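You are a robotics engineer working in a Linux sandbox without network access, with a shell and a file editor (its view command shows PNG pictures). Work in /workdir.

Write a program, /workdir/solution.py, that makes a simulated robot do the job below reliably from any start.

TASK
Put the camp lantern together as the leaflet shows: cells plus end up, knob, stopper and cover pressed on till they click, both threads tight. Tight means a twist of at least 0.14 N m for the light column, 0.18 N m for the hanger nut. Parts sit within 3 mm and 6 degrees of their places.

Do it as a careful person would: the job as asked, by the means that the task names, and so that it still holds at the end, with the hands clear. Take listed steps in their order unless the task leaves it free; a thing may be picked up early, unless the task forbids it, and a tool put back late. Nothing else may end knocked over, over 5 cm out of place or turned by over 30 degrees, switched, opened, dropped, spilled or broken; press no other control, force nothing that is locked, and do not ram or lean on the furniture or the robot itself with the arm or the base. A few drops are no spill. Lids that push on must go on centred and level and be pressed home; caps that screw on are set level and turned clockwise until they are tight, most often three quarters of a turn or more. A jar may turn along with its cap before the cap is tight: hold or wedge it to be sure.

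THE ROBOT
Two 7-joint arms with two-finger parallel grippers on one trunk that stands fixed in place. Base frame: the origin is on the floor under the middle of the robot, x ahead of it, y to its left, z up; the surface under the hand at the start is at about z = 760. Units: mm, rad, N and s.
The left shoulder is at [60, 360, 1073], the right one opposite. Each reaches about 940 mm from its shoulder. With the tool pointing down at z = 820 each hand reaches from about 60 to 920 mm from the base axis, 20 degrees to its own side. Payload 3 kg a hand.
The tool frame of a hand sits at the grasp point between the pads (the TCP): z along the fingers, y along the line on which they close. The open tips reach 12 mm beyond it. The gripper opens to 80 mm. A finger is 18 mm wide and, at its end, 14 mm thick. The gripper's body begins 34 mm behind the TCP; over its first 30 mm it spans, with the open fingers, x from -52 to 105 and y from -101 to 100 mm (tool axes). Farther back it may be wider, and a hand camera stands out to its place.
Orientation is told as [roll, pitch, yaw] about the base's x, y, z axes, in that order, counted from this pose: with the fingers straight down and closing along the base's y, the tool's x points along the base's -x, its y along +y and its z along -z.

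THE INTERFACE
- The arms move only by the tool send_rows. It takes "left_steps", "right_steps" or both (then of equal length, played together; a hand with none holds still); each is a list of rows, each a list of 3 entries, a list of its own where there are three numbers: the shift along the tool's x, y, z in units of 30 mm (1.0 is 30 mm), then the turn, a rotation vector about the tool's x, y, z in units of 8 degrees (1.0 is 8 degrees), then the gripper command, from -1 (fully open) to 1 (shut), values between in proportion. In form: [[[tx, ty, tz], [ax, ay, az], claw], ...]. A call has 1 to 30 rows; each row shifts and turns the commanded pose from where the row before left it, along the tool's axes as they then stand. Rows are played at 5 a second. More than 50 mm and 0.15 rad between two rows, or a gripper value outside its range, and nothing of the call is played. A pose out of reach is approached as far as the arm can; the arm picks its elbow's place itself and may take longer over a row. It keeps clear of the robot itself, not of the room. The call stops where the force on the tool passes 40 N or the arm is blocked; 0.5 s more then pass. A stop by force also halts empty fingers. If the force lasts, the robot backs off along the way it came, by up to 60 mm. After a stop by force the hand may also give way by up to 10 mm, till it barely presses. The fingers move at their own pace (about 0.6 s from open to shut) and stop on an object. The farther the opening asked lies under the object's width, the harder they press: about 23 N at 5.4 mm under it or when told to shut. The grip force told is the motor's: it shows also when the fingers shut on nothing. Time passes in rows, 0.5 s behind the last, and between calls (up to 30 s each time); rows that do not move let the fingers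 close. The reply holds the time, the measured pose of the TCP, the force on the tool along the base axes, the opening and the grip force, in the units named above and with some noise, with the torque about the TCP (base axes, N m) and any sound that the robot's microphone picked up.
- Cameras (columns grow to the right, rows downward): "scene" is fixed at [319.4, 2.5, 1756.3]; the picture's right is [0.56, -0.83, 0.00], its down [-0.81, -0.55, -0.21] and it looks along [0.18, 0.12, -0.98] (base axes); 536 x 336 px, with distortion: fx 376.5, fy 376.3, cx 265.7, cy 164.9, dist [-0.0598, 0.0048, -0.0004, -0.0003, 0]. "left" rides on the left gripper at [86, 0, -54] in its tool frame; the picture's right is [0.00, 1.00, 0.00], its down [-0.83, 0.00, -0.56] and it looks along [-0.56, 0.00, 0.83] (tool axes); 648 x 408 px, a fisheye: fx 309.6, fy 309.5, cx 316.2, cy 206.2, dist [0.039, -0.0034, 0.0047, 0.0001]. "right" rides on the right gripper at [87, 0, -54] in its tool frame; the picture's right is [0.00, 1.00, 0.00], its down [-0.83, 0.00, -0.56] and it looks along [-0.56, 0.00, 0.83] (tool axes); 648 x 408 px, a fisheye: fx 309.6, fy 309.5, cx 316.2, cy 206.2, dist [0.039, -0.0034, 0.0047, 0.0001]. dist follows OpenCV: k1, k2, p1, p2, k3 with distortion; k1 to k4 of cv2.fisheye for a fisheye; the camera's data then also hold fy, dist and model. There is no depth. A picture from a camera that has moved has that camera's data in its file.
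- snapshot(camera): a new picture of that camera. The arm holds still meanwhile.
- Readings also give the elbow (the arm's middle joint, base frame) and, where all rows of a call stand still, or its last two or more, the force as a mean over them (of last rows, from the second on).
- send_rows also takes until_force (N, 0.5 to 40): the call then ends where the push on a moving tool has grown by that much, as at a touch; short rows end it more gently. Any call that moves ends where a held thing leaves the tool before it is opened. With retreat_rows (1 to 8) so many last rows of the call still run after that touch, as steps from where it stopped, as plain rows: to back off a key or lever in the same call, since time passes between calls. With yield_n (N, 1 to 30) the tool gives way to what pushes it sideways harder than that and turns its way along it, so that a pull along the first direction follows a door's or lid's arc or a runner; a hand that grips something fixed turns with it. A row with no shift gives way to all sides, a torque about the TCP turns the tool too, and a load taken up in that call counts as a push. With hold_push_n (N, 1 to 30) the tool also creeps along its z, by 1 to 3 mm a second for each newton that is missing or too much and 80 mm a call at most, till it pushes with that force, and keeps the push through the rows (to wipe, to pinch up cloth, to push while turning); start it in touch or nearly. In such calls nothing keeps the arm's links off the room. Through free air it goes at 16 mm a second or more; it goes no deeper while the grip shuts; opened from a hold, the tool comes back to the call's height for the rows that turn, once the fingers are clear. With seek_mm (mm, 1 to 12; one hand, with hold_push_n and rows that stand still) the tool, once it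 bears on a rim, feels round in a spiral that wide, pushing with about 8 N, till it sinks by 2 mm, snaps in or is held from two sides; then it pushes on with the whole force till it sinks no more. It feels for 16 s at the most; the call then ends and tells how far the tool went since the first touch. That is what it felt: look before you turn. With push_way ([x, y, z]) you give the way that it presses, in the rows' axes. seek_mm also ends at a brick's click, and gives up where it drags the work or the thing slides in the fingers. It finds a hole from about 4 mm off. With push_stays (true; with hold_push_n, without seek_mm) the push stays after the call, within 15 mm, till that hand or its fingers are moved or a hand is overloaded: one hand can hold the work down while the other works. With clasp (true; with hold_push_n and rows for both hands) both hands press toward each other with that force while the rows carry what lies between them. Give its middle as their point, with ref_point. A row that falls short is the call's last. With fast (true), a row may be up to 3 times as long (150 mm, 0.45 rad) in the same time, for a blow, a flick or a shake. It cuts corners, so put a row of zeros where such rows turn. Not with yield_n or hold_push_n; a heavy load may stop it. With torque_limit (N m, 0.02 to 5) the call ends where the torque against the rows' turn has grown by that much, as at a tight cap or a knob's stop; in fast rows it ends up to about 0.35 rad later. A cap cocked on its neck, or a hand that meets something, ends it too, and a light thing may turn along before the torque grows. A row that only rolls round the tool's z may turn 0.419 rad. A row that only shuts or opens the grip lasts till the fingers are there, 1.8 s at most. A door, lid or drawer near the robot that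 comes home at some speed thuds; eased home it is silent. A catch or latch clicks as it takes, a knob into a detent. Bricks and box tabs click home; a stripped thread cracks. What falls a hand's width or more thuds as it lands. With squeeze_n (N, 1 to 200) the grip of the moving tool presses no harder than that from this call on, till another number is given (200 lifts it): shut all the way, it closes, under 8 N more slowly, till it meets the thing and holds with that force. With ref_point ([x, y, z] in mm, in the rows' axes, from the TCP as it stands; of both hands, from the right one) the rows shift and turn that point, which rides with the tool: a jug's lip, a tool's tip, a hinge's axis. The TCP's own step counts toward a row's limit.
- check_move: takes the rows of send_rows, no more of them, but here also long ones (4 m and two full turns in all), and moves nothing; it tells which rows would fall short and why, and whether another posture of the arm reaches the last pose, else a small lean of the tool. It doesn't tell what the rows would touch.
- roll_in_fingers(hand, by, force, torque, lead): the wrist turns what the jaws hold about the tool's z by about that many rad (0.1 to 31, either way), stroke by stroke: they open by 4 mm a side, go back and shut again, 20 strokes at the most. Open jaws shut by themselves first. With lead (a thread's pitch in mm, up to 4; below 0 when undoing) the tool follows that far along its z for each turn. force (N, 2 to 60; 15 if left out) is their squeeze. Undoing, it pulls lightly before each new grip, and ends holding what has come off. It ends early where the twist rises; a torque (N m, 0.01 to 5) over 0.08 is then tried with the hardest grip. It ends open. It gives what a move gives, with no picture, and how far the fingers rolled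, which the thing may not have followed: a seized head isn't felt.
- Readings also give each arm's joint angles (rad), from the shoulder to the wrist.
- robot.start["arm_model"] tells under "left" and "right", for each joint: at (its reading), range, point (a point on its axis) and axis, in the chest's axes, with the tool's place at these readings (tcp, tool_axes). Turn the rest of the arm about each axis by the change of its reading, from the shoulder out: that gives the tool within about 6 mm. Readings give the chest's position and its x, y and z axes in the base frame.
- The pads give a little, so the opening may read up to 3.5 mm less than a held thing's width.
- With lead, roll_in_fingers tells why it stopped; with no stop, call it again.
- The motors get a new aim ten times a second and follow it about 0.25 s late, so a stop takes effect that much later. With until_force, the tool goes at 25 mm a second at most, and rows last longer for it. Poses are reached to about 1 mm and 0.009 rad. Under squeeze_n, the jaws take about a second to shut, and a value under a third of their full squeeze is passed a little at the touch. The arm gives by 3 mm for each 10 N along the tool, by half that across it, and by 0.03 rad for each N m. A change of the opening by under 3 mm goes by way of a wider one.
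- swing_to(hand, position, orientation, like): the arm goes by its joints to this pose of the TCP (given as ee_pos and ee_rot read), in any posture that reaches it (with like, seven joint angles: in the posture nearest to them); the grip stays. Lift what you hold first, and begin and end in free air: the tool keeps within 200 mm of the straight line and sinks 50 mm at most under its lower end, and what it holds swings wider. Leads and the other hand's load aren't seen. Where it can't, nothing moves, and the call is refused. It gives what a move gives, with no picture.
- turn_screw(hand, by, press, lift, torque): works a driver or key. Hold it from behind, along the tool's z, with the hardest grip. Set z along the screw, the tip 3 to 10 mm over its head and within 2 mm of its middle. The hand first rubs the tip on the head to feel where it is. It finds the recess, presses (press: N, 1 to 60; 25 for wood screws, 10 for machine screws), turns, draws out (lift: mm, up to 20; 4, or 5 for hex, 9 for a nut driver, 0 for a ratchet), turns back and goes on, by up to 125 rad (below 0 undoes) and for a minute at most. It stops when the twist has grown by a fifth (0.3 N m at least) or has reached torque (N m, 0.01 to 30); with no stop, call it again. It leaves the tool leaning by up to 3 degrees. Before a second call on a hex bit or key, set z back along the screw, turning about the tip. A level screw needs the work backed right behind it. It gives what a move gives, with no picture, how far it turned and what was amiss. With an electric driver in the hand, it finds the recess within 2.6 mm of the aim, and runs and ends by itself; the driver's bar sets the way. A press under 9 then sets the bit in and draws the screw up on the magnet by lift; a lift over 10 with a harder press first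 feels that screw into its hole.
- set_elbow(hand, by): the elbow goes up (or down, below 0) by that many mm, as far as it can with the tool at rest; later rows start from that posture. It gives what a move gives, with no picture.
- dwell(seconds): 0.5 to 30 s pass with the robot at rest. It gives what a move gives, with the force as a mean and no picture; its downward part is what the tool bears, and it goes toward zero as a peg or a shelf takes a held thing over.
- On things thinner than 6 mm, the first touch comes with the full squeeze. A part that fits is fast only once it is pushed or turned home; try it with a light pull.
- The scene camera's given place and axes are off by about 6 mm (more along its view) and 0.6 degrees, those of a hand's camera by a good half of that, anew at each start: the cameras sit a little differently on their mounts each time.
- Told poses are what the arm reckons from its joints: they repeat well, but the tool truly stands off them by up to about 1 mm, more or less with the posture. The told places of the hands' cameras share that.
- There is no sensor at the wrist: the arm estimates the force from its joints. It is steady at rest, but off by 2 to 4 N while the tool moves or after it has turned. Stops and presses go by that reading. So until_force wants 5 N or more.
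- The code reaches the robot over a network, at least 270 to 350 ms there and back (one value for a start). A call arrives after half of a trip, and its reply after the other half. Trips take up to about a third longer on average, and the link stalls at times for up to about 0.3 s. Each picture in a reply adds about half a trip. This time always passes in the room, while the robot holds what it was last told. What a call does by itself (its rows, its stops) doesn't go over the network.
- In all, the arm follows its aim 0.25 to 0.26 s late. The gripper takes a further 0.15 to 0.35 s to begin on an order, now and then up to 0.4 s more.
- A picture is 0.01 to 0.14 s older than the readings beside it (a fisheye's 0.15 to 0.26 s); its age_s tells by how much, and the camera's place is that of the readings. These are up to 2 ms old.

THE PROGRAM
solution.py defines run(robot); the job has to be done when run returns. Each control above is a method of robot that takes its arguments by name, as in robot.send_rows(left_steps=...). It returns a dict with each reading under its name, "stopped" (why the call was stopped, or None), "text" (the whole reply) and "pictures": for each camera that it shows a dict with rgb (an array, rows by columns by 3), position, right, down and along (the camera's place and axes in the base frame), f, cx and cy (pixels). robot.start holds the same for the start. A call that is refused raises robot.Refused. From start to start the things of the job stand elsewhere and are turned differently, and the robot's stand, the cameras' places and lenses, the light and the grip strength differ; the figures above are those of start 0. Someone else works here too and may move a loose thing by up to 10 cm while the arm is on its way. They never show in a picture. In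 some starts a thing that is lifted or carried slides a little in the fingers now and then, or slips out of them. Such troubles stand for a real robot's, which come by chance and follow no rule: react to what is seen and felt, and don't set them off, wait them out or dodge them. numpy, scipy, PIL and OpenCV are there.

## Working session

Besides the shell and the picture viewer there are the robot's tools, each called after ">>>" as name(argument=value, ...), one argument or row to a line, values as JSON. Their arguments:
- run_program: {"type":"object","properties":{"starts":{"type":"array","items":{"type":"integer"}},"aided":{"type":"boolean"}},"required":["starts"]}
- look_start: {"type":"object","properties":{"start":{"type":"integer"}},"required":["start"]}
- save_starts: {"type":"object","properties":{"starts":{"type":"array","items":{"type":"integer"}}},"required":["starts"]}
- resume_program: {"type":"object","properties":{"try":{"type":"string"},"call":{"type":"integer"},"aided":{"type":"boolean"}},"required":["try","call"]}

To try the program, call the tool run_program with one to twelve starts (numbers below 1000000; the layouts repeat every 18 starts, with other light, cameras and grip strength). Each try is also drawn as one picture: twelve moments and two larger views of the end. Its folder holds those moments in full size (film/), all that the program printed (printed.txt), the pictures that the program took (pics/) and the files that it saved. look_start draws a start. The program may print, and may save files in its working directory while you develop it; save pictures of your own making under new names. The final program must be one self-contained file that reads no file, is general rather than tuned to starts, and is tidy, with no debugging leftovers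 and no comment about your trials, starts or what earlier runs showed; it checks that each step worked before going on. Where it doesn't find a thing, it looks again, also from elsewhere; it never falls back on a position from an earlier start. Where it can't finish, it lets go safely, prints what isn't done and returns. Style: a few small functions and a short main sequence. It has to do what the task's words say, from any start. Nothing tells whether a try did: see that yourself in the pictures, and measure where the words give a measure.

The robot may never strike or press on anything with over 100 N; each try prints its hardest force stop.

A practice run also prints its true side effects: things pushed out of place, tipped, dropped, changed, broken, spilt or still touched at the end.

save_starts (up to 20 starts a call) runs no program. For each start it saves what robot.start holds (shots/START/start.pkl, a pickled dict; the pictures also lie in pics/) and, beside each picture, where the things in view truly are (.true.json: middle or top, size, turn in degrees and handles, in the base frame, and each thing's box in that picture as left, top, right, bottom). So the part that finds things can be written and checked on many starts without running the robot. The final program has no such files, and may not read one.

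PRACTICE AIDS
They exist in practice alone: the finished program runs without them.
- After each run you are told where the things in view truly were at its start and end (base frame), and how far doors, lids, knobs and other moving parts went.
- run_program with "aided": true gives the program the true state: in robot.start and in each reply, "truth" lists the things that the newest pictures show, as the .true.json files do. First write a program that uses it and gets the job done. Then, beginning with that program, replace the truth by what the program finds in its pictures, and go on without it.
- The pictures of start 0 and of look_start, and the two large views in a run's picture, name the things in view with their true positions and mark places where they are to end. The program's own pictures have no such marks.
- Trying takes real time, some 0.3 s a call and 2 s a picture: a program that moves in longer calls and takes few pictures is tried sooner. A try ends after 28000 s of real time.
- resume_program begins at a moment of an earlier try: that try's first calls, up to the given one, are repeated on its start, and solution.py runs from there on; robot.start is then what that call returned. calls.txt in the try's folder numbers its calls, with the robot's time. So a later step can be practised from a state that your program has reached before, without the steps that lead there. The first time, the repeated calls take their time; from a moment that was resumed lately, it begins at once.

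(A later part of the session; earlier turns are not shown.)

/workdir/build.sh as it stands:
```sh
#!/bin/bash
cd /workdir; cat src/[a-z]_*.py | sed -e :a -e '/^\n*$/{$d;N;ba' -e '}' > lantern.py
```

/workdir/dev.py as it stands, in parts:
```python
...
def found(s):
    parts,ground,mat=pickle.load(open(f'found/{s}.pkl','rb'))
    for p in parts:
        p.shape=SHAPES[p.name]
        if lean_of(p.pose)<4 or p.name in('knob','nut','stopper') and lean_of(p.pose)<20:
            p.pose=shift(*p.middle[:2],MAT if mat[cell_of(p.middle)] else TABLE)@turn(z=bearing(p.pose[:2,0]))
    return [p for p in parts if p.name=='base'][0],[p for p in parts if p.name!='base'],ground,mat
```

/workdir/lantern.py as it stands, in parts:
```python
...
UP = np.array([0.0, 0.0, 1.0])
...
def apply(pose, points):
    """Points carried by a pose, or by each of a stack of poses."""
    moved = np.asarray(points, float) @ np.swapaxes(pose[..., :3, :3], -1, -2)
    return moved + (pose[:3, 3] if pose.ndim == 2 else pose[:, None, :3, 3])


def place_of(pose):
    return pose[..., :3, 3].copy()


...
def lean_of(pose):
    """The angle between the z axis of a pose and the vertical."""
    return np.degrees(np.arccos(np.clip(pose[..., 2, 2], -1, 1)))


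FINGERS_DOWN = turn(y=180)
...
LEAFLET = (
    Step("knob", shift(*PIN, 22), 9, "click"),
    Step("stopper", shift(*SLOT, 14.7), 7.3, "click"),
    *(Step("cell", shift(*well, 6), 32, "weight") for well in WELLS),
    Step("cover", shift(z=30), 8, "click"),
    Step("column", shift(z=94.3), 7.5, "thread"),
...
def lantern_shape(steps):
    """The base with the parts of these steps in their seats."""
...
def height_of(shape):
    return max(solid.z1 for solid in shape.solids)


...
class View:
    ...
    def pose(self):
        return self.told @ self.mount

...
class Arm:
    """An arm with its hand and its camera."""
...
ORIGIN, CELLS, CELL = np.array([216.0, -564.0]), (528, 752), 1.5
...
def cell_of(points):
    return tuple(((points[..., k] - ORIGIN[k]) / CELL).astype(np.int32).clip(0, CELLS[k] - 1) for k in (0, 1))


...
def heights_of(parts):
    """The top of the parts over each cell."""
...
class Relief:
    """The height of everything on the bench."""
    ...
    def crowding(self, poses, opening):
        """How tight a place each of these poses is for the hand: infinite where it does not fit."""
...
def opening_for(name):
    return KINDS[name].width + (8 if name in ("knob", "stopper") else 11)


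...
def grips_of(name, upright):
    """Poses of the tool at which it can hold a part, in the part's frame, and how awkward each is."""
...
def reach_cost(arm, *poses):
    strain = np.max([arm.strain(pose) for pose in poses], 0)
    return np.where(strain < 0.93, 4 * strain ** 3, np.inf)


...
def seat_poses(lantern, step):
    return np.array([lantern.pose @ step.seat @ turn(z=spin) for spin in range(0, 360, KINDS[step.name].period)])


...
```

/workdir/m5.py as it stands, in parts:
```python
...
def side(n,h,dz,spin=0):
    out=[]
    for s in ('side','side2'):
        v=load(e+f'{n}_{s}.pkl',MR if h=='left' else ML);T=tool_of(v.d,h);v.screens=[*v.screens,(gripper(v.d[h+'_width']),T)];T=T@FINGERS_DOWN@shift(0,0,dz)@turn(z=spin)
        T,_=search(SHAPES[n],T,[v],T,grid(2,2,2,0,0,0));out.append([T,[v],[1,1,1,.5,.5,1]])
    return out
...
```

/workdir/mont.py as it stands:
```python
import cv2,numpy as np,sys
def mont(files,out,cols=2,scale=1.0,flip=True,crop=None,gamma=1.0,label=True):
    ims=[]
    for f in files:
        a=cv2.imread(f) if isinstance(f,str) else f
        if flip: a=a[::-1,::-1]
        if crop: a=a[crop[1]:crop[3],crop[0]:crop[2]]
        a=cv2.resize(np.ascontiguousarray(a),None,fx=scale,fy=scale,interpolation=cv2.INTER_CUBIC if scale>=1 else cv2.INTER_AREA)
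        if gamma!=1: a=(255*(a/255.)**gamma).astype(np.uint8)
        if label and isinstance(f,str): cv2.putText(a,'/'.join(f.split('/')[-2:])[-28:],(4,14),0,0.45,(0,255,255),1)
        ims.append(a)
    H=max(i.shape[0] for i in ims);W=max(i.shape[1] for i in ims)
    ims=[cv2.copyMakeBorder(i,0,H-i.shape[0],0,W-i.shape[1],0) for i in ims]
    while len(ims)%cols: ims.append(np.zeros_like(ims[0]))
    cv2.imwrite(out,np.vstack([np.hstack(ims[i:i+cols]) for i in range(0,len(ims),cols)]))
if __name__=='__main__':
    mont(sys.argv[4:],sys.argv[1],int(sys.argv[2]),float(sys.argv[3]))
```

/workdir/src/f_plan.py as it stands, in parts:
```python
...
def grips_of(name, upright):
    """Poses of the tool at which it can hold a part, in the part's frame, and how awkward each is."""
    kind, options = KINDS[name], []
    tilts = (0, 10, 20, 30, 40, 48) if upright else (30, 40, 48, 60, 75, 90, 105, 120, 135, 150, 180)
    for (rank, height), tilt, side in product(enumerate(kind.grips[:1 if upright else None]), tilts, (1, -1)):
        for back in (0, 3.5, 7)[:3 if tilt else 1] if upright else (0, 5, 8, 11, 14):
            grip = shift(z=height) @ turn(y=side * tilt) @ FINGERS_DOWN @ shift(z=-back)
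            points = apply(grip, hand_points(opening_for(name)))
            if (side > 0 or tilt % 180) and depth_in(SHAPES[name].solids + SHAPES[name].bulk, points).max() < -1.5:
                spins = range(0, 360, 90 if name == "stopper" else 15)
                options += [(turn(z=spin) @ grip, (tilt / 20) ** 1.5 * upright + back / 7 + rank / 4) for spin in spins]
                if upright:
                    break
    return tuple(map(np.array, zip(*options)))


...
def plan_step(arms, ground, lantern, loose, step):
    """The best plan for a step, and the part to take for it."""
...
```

```bash
cd /workdir && cat > t3.py <<'E'
from dev import *
arms=[Arm(FakeRobot,s) for s in('left','right')]
for s in map(int,sys.argv[1:]):
    lantern,loose,ground,mat=found(s)
    for k in (0,1):
        step=LEAFLET[k];lantern.shape=lantern_shape(LEAFLET[:k]);part=[p for p in loose if p.name==step.name][0]
        loose.remove(part)
        if lean_of(part.pose)>30: continue
        rel=Relief(ground,[lantern]+loose);rel0=Relief(np.full(CELLS,766,np.float32),[lantern])
        grips,costs=grips_of(part.name,True);goals=seat_poses(lantern,step);op=opening_for(part.name)
        pk=rel.crowding(part.pose@grips,op)
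        pl=np.array([rel.crowding(g@grips,op) for g in goals]);pl0=np.array([rel0.crowding(g@grips,op) for g in goals])
        rp=[np.isfinite(reach_cost(a,part.pose@grips)) for a in arms];rg=[np.array([np.isfinite(reach_cost(a,g@grips)) for g in goals]) for a in arms]
        print(s-18,step.name,len(grips),'pick ok',np.isfinite(pk).sum(),'place ok',np.isfinite(pl).any(0).sum(),'place free',np.isfinite(pl0).any(0).sum(),'reach pick',[r.sum() for r in rp],'place',[(r&np.isfinite(pl)).any(0).sum() for r in rg], 'both',[((r&np.isfinite(pl)).any(0)&np.isfinite(pk)&q).sum() for r,q in zip(rg,rp)], part.pose[:2,3].round())
E
python t3.py $(seq 18 35) | sed 's/np.int64//g'
```

```text
0 knob 264 pick ok 1 place ok 120 place free 240 reach pick [(209), (209)] place [(120), (120)] both [(0), (0)] [ 311. -155.]
0 stopper 44 pick ok 1 place ok 0 place free 2 reach pick [(33), (33)] place [(0), (0)] both [(0), (0)] [387. 136.]
1 knob 264 pick ok 216 place ok 192 place free 240 reach pick [(161), (209)] place [(168), (120)] both [(111), (95)] [ 538. -202.]
1 stopper 44 pick ok 35 place ok 2 place free 2 reach pick [(33), (33)] place [(2), (0)] both [(2), (0)] [458. -38.]
2 knob 264 pick ok 15 place ok 216 place free 240 reach pick [(11), (182)] place [(24), (168)] both [(0), (10)] [ 723. -215.]
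2 stopper 44 pick ok 0 place ok 2 place free 2 reach pick [(29), (33)] place [(0), (0)] both [(0), (0)] [ 542. -118.]
3 knob 264 pick ok 195 place ok 240 place free 240 reach pick [(220), (220)] place [(240), (216)] both [(164), (150)] [ 397. -122.]
3 stopper 44 pick ok 5 place ok 2 place free 2 reach pick [(33), (33)] place [(2), (2)] both [(1), (1)] [544.  -2.]
4 knob 264 pick ok 31 place ok 240 place free 240 reach pick [(220), (192)] place [(216), (192)] both [(22), (24)] [460. 192.]
4 stopper 44 pick ok 35 place ok 2 place free 2 reach pick [(44), (44)] place [(2), (0)] both [(2), (0)] [435. -44.]
5 knob 264 pick ok 40 place ok 240 place free 240 reach pick [(11), (186)] place [(0), (0)] both [(0), (0)] [ 721. -218.]
5 stopper 44 pick ok 13 place ok 2 place free 2 reach pick [(15), (29)] place [(0), (0)] both [(0), (0)] [ 681. -135.]
6 knob 264 pick ok 143 place ok 24 place free 240 reach pick [(209), (199)] place [(24), (24)] both [(9), (9)] [553.  93.]
6 stopper 44 pick ok 13 place ok 0 place free 2 reach pick [(31), (31)] place [(0), (0)] both [(0), (0)] [617. -20.]
7 knob 264 pick ok 96 place ok 216 place free 240 reach pick [(209), (209)] place [(192), (192)] both [(71), (65)] [398.  86.]
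7 stopper 44 pick ok 27 place ok 2 place free 2 reach pick [(33), (32)] place [(0), (2)] both [(0), (1)] [346. 185.]
8 knob 264 pick ok 210 place ok 168 place free 240 reach pick [(209), (209)] place [(120), (168)] both [(95), (133)] [335. -80.]
8 stopper 44 pick ok 23 place ok 0 place free 2 reach pick [(33), (33)] place [(0), (0)] both [(0), (0)] [448. -27.]
9 knob 264 pick ok 94 place ok 216 place free 240 reach pick [(173), (220)] place [(192), (168)] both [(64), (79)] [ 571. -125.]
9 stopper 44 pick ok 2 place ok 2 place free 2 reach pick [(42), (44)] place [(2), (2)] both [(0), (0)] [ 432. -134.]
10 knob 264 pick ok 189 place ok 240 place free 240 reach pick [(220), (220)] place [(240), (240)] both [(157), (159)] [530.   8.]
10 stopper 44 pick ok 23 place ok 2 place free 2 reach pick [(33), (33)] place [(2), (2)] both [(1), (1)] [538. -72.]
11 knob 264 pick ok 92 place ok 240 place free 240 reach pick [(193), (196)] place [(240), (240)] both [(75), (77)] [613. -30.]
11 stopper 44 pick ok 30 place ok 2 place free 2 reach pick [(33), (40)] place [(2), (2)] both [(1), (2)] [539.  70.]
12 knob 264 pick ok 129 place ok 192 place free 240 reach pick [(144), (209)] place [(24), (144)] both [(0), (55)] [ 546. -218.]
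12 stopper 44 pick ok 1 place ok 2 place free 2 reach pick [(33), (44)] place [(0), (0)] both [(0), (0)] [505. -34.]
13 knob 264 pick ok 174 place ok 240 place free 240 reach pick [(220), (220)] place [(240), (240)] both [(148), (144)] [399. 105.]
13 stopper 44 pick ok 28 place ok 2 place free 2 reach pick [(33), (33)] place [(2), (2)] both [(1), (1)] [392.  52.]
14 knob 264 pick ok 64 place ok 120 place free 240 reach pick [(128), (209)] place [(72), (72)] both [(10), (23)] [ 514. -265.]
14 stopper 44 pick ok 17 place ok 0 place free 2 reach pick [(33), (31)] place [(0), (0)] both [(0), (0)] [514.  98.]
15 knob 264 pick ok 97 place ok 168 place free 240 reach pick [(203), (209)] place [(96), (120)] both [(40), (46)] [ 441. -176.]
15 stopper 44 pick ok 6 place ok 2 place free 2 reach pick [(33), (33)] place [(2), (2)] both [(1), (1)] [400. -14.]
16 knob 264 pick ok 63 place ok 216 place free 240 reach pick [(220), (154)] place [(216), (168)] both [(49), (44)] [595. 139.]
16 stopper 44 pick ok 12 place ok 0 place free 2 reach pick [(31), (44)] place [(0), (0)] both [(0), (0)] [ 414. -210.]
17 knob 264 pick ok 113 place ok 168 place free 240 reach pick [(213), (209)] place [(168), (144)] both [(72), (62)] [ 445. -137.]
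17 stopper 44 pick ok 8 place ok 2 place free 2 reach pick [(44), (44)] place [(2), (2)] both [(0), (0)] [441.  45.]
```

```bash
cd /workdir && sed -i 's/for back in (0, 3.5, 7)\[:3 if tilt else 1\] if upright else (0, 5, 8, 11, 14):/for back in ((3.5, 7) if tilt else (0,)) if upright else (0, 5, 8, 11, 14):/' src/f_plan.py && ./build.sh && cat > t3.py <<'E'
from dev import *
from itertools import combinations
arms=[Arm(FakeRobot,s) for s in('left','right')]
for s in map(int,sys.argv[1:]):
    lantern,loose,ground,mat=found(s)
    for k in (0,1):
        step=LEAFLET[k];lantern.shape=lantern_shape(LEAFLET[:k]);part=[p for p in loose if p.name==step.name][0]
        loose.remove(part)
        near=[p for p in loose if min(norm((p.middle-q)[:2]) for q in (part.middle,place_of(lantern.pose@step.seat)))<170 and apply(p.pose,height_of(p.shape)*UP)[2]>790]
        for n in range(0,4):
            out=[]
            for gone in combinations(near,n):
                plan,_=plan_step(arms,ground,lantern,[part]+[p for p in loose if p not in gone],step)
                if plan.arm: out.append((round(plan.cost,1),[g.name for g in gone],plan.arm.side[0],round(lean_of(plan.grip@FINGERS_DOWN))))
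            if out: break
        print(s-18,step.name,sorted(out)[:3],flush=True)
E
export OMP_NUM_THREADS=1; (python t3.py $(seq 18 26) > o1.txt & python t3.py $(seq 27 35) > o2.txt; wait); cat o1.txt o2.txt | sed 's/np.float64//g'
```

```text
0 knob [((4.5), [], 'r', 20)]
0 stopper [((6.9), ['rod'], 'l', 20), ((8.2), ['column'], 'l', 30)]
1 knob [((1.7), [], 'l', 10)]
1 stopper [((3.1), [], 'l', 0)]
2 knob [((4.0), [], 'r', 20)]
2 stopper [((7.3), ['globe'], 'r', 30)]
3 knob [((1.7), [], 'l', 10)]
3 stopper [((3.6), [], 'l', 0)]
4 knob [((3.2), [], 'l', 10)]
4 stopper [((3.2), [], 'l', 0)]
5 knob []
5 stopper [((7.7), [], 'r', 10)]
6 knob [((5.5), [], 'r', 30)]
6 stopper [((3.2), ['rod'], 'l', 0)]
7 knob [((1.7), [], 'l', 10)]
7 stopper [((4.1), [], 'l', 10)]
8 knob [((2.0), [], 'r', 0)]
8 stopper [((4.5), [], 'l', 10)]
9 knob [((1.5), [], 'r', 10)]
9 stopper [((5.6), ['column'], 'r', 0), ((12.2), ['rod'], 'l', 48)]
10 knob [((1.5), [], 'l', 10)]
10 stopper [((4.5), [], 'l', 10)]
11 knob [((1.6), [], 'l', 10)]
11 stopper [((3.8), [], 'l', 0)]
12 knob [((4.4), [], 'r', 0)]
12 stopper []
13 knob [((2.2), [], 'r', 10)]
13 stopper [((3.1), [], 'l', 0)]
14 knob [((4.2), [], 'r', 10)]
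14 stopper [((7.7), [], 'r', 20)]
15 knob [((3.8), [], 'r', 10)]
15 stopper [((3.6), [], 'l', 0)]
16 knob [((1.6), [], 'r', 10)]
16 stopper [((5.3), [], 'r', 20)]
17 knob [((1.5), [], 'l', 10)]
17 stopper [((3.1), ['globe'], 'l', 0), ((6.6), ['column'], 'r', 30)]
```

```bash
cd /workdir && cat > t4.py <<'E'
from dev import *
ims=[]
for s in map(int,sys.argv[1:]):
    lantern,loose,ground,mat=found(s)
    h=np.maximum(ground,heights_of([lantern]+loose))
    im=cv2.applyColorMap(((h-755)*2.2).clip(0,255).astype(np.uint8),cv2.COLORMAP_TURBO)
    im=np.ascontiguousarray(im[::-1,::-1])
    for p in [lantern]+loose:
        i,j=cell_of(p.middle);cv2.putText(im,p.name[:4],(CELLS[1]-j+6,CELLS[0]-i),0,.45,(255,255,255),1)
    cv2.putText(im,str(s-18),(10,30),0,1,(255,255,255),2);ims.append(im[:420,60:690] if s-18 in(2,5,12,11) else im[100:520,60:690])
cv2.imwrite('v/maps.png',np.vstack([np.hstack(ims[i:i+2]) for i in range(0,len(ims),2)]))
E
python t4.py 20 23 30 29 18 24
```

```text
(no output)
```

View /workdir/v/maps.png

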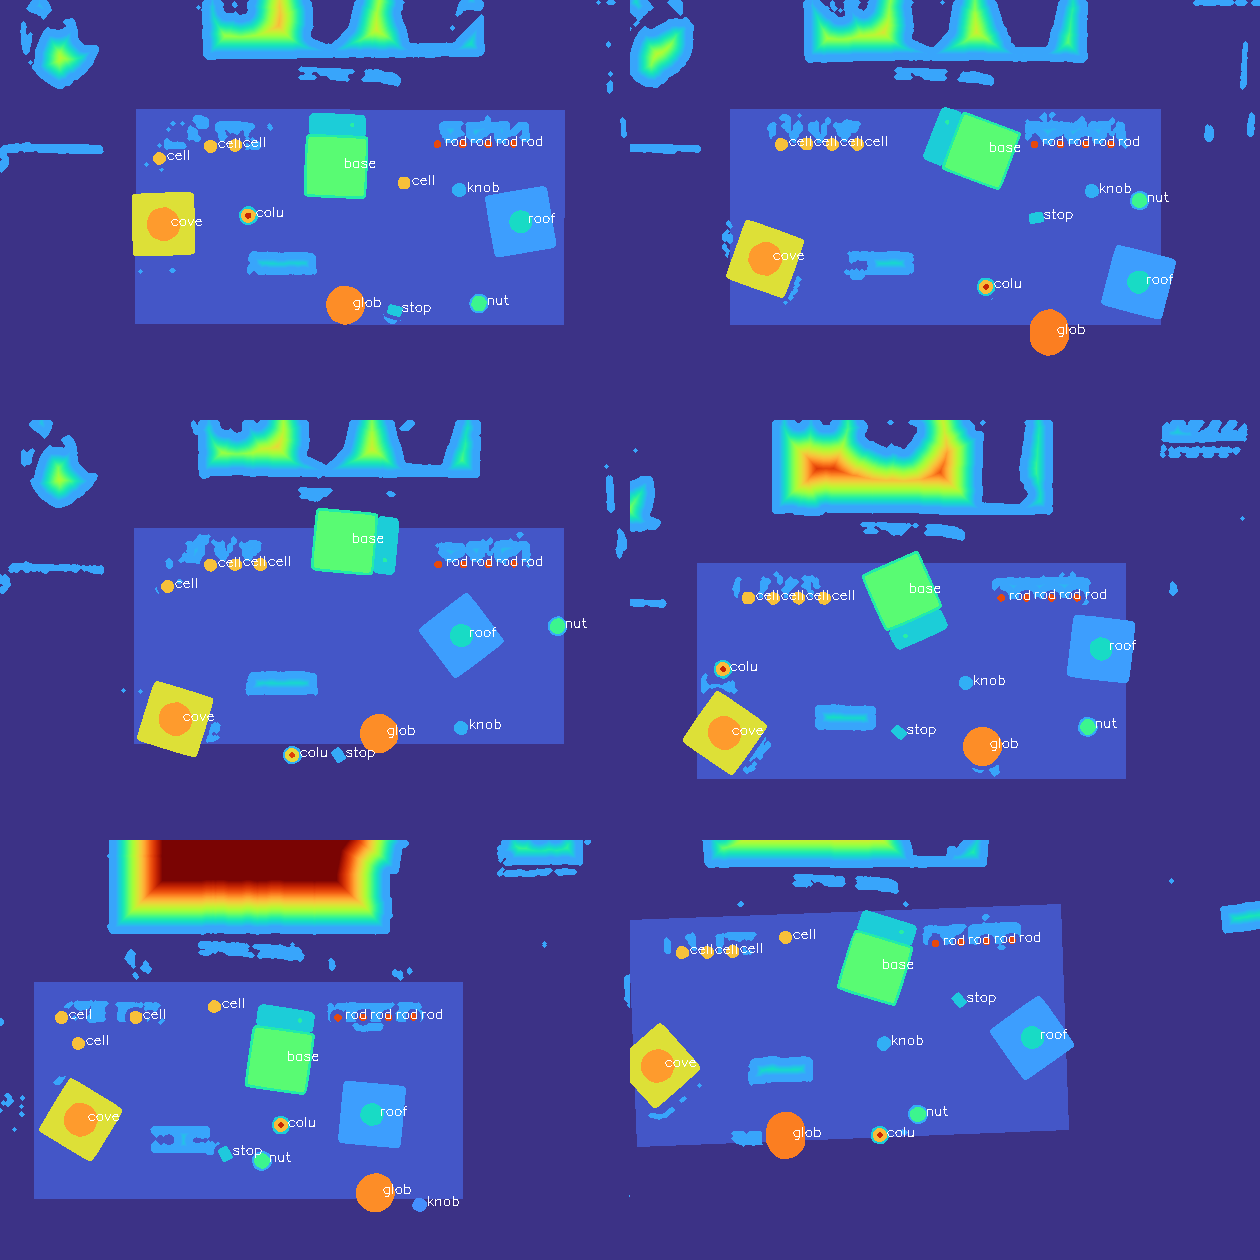

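```bash
cd /workdir && cat runs/027_start1/solution.py | head -70; grep -h "\*\*\*" runs/02[4-7]_start1/printed.txt runs/01[3-4]_start1/printed.txt | cut -c1-200 | head -20; cat runs/027_start1/printed.txt | cut -c1-240 | tail -32; cat det.py
```

```text
import sys; sys.path.insert(0,'/workdir')
from exp import *
def run(robot):
    a=b=Arm(robot,'right');b.mount[:]=nudge([0.02,-1.7,-0.41,-0.4,0.14,-0.04])
    placed=[('base',(0,0,0)),('knob',(*PIN,22)),('stopper',(*SLOT,14.7)),('cover',(0,0,30)),('column',(0,0,94.3)),('globe',(0,0,88)),('roof',(0,0,154))]
    L=shift(677.8,49.3,766.1)@turn(z=83.2)
    def tq(): return [l.split(':')[1] for l in a.text.split('\n') if 'right_ft_torque' in l or 'right_finger_force' in l]
    def roll(d,per=23.9): 
        n=int(abs(d)/per)+1;a.play([[[0,0,0],[0,0,d/n/8],a.claw]]*n)
    def say(tag): print(tag,pp(a.pose@FINGERS_DOWN),a.force,tq(),[(t['centre'],t['yaw'],t['foot_top_z']) for t in robot.snapshot(camera='right')['truth'] if t['name'] in('lantern base','hanger nut')])
    held=pick(b,'nut',shift(452,65,766),lambda T:90,z=1010)
    spin=spin_for(held,L,195)
    held,L=hover(b,'nut',held,L,joined(*placed),lambda L:L@shift(0,0,189)@turn(z=spin),z=1010)
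    a.stand(2,squeeze_n=4);say('weak')
    for k in range(12):
        dz(a,1);print('      rel',rel(a,held,L))
        if rel(a,held,L)[2]<181 or a.force[2]>2.5: break
    say('in');look(a,'nutin')
    for k in range(5):
        a.claw=1;a.stand(4,squeeze_n=5);roll(250);say('rolled');a.open(38);roll(-250);look(a,'stroke')
    for N in (5,8,11,14,18,22,30):
        a.open(38);a.claw=1;a.stand(4,squeeze_n=N);roll(30,6);say(f'N {N}')
    a.stand(3,squeeze_n=200)
    for k in range(4): dz(a,-2.5)
    say('lifted')
    for k in range(4): dz(a,2.5)
    a.open(40);a.move(shift(z=70)@a.pose,stride=25);look(a,'nutafter')
      *** 200.6 heard: snap ['stopped', 'text', 'time', 'heard', 'truth', 'pictures']
      *** 233.5 heard: pop ['stopped', 'text', 'time', 'heard', 'stopped in row 4 (left hand)', 'truth', 'pictures']
     dz 1 [677.7  49.  965.9] [0.2 0.  0. ] 
      rel [  0.49  -0.34 185.98   0.14   0.    21.73]
     dz 1 [677.8  48.8 964.7] [ 0.1 -0.1  0. ] 
      rel [  0.3   -0.46 184.78   0.14   0.    21.73]
     dz 1 [677.5  48.8 963.7] [ 0.   0.5 -0.5] 
      rel [  0.26  -0.17 183.78   0.14   0.    21.73]
     dz 1 [677.5  48.8 963.7] [0.1 0.  1.6] 
      rel [  0.26  -0.17 183.78   0.14   0.    21.73]
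     dz 1 [677.6  48.9 963.7] [ 0.1 -0.2  3.9] 
      rel [  0.37  -0.29 183.78   0.01   0.04  21.73]
in [677.6  48.9 963.7] yaw -164.6 lean 0.7 [ 0.1 -0.2  3.9] [' [-0.03, -0.04, 0.01]', ' 6.8'] [([694.0, 48.0, 785.0], 83.0, [766.0, 804.0]), ([678.0, 49.0, 966.0], 118.0, [949.0, 982.0])]
rolled [677.7  49.1 962.3] yaw -54.8 lean 0.7 [0.7 1.2 3.5] [' [-0.66, -0.2, 0.26]', ' 7.0'] [([694.0, 48.0, 785.0], 83.0, [766.0, 804.0]), ([678.0, 49.0, 965.0], -132.0, [948.0, 982.0])]
rolled [677.8  49.1 961.1] yaw -54.7 lean 0.4 [ 0.6 -0.3  2.1] [' [-0.71, -0.46, 0.14]', ' 4.4'] [([694.0, 48.0, 785.0], 83.0, [766.0, 804.0]), ([678.0, 49.0, 964.0], -19.0, [947.0, 981.0])]
rolled [677.9  48.8 961.1] yaw -54.7 lean 0.7 [2.  1.  0.9] [' [-0.61, -0.26, 0.24]', ' 5.5'] [([694.0, 48.0, 785.0], 83.0, [766.0, 804.0]), ([678.0, 49.0, 963.0], 91.0, [946.0, 980.0])]
rolled [677.8  48.9 960.7] yaw -54.7 lean 0.6 [0.5 1.7 2.3] [' [-0.83, -0.49, 0.27]', ' 2.4'] [([694.0, 48.0, 785.0], 83.0, [766.0, 804.0]), ([678.0, 49.0, 962.0], -156.0, [945.0, 979.0])]
rolled [677.9  49.1 962.1] yaw -54.8 lean 0.5 [ 1.4 -0.8  1.8] [' [-0.63, -0.43, 0.22]', ' 5.4'] [([694.0, 47.0, 785.0], 83.0, [766.0, 804.0]), ([678.0, 49.0, 962.0], 106.0, [945.0, 979.0])]
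N 5 [677.1  49.  961.4] yaw 165.3 lean 0.7 [ 1.   0.5 -1.2] [' [0.19, 0.06, -0.11]', ' 4.6'] [([694.0, 47.0, 785.0], 83.0, [766.0, 804.0]), ([678.0, 49.0, 962.0], 106.0, [945.0, 979.0])]
N 8 [677.3  49.5 961.3] yaw 135.4 lean 0.6 [ 0.5 -0.1 -0.9] [' [0.14, 0.06, 0.13]', ' 10.0'] [([694.0, 47.0, 785.0], 83.0, [766.0, 804.0]), ([678.0, 49.0, 962.0], 106.0, [945.0, 979.0])]
N 11 [677.6  49.2 961.4] yaw 105.4 lean 0.6 [ 0.5  0.2 -0.4] [' [-0.08, -0.02, 0.11]', ' 9.7'] [([694.0, 47.0, 785.0], 83.0, [766.0, 804.0]), ([678.0, 49.0, 962.0], 106.0, [945.0, 979.0])]
N 14 [677.8  49.  961.1] yaw 75.6 lean 0.6 [1.4 0.8 0.3] [' [-0.25, -0.04, 0.16]', ' 14.2'] [([694.0, 47.0, 785.0], 82.0, [766.0, 804.0]), ([678.0, 49.0, 962.0], 96.0, [945.0, 979.0])]
N 18 [677.6  48.9 961.1] yaw 45.2 lean 0.7 [ 2.3 -1.1  0.4] [' [-0.16, -0.16, 0.19]', ' 16.1'] [([694.0, 47.0, 785.0], 82.0, [766.0, 804.0]), ([678.0, 49.0, 962.0], 87.0, [945.0, 979.0])]
N 22 [677.7  49.1 961.8] yaw 15.8 lean 0.5 [ 1.  -2.  -0.6] [' [-0.25, -0.39, 0.36]', ' 22.5'] [([692.0, 46.0, 785.0], 80.0, [766.0, 804.0]), ([676.0, 49.0, 962.0], 66.0, [945.0, 979.0])]
N 30 [677.1  48.9 961.7] yaw -14.3 lean 0.7 [0.7 0.4 0.4] [' [-0.65, -0.25, 0.43]', ' 27.1'] [([690.0, 46.0, 785.0], 77.0, [766.0, 804.0]), ([674.0, 50.0, 962.0], 53.0, [945.0, 979.0])]
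     dz -2.5 [677.1  49.  961.7] [ 0.9  0.5 -3.6] 
     dz -2.5 [677.4  48.9 963.1] [ 0.7  0.3 -8.4] 
     dz -2.5 [677.2  48.8 965.9] [ 1.3 -0.1 -9.2] 
     dz -2.5 [677.8  49.2 971.4] [ 0.3  0.8 -9.4] 
lifted [677.8  49.2 971.4] yaw -14.6 lean 0.7 [ 0.3  0.8 -9.4] [' [-0.5, -0.41, 0.18]', ' 44.6'] [([691.0, 47.0, 794.0], 76.0, [775.0, 813.0]), ([675.0, 50.0, 971.0], 53.0, [954.0, 988.0])]
     dz 2.5 [677.7  49.1 968.8] [ 0.8  0.8 -6.8] 
     dz 2.5 [677.   49.1 966.3] [ 1.5  1.1 -6.5] 
     dz 2.5 [677.5  48.8 963.2] [ 0.7  0.7 -6.2] 
     dz 2.5 [677.5  49.2 961.7] [ 0.7  0.7 -5.3] 
from dev import *
import time
for s in map(int,sys.argv[1:]):
    vs,tp=survey_views(s);t0=time.time();sc=Scan(vs);o=[];known=[]
    for k in KINDS:
        S=SHAPES[k];n=4 if k in('cell','rod') else 1
        f=sc.find(k,S,n,known);ps=[p for _,p in f[:n]];known+=ps;up=1
        d=[min(norm(p.middle-apply(T,[0,0,HT[k]/2-(9.5 if k=='nut' else 0)])) for kk,T,t in tp if kk==k) for p in ps]
        o.append(f'{k[:3]}{"" if up else "*"} {f[len(ps)-1][0] if ps else 0:.2f}/{f[n][0] if len(f)>n else 0:.2f}'+(f' N{len(ps)}' if len(ps)!=n else '')+f' e{max(d+[0]):.0f}'+''.join(f' L{lean_of(p.pose):.0f}' for p in ps if lean_of(p.pose)>4.5))
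    pickle.dump((known,sc.ground(known),sc.mat),open(f'found/{s}.pkl','wb'));print(s,'|'.join(o),'%.0fs'%(time.time()-t0),flush=True)
```

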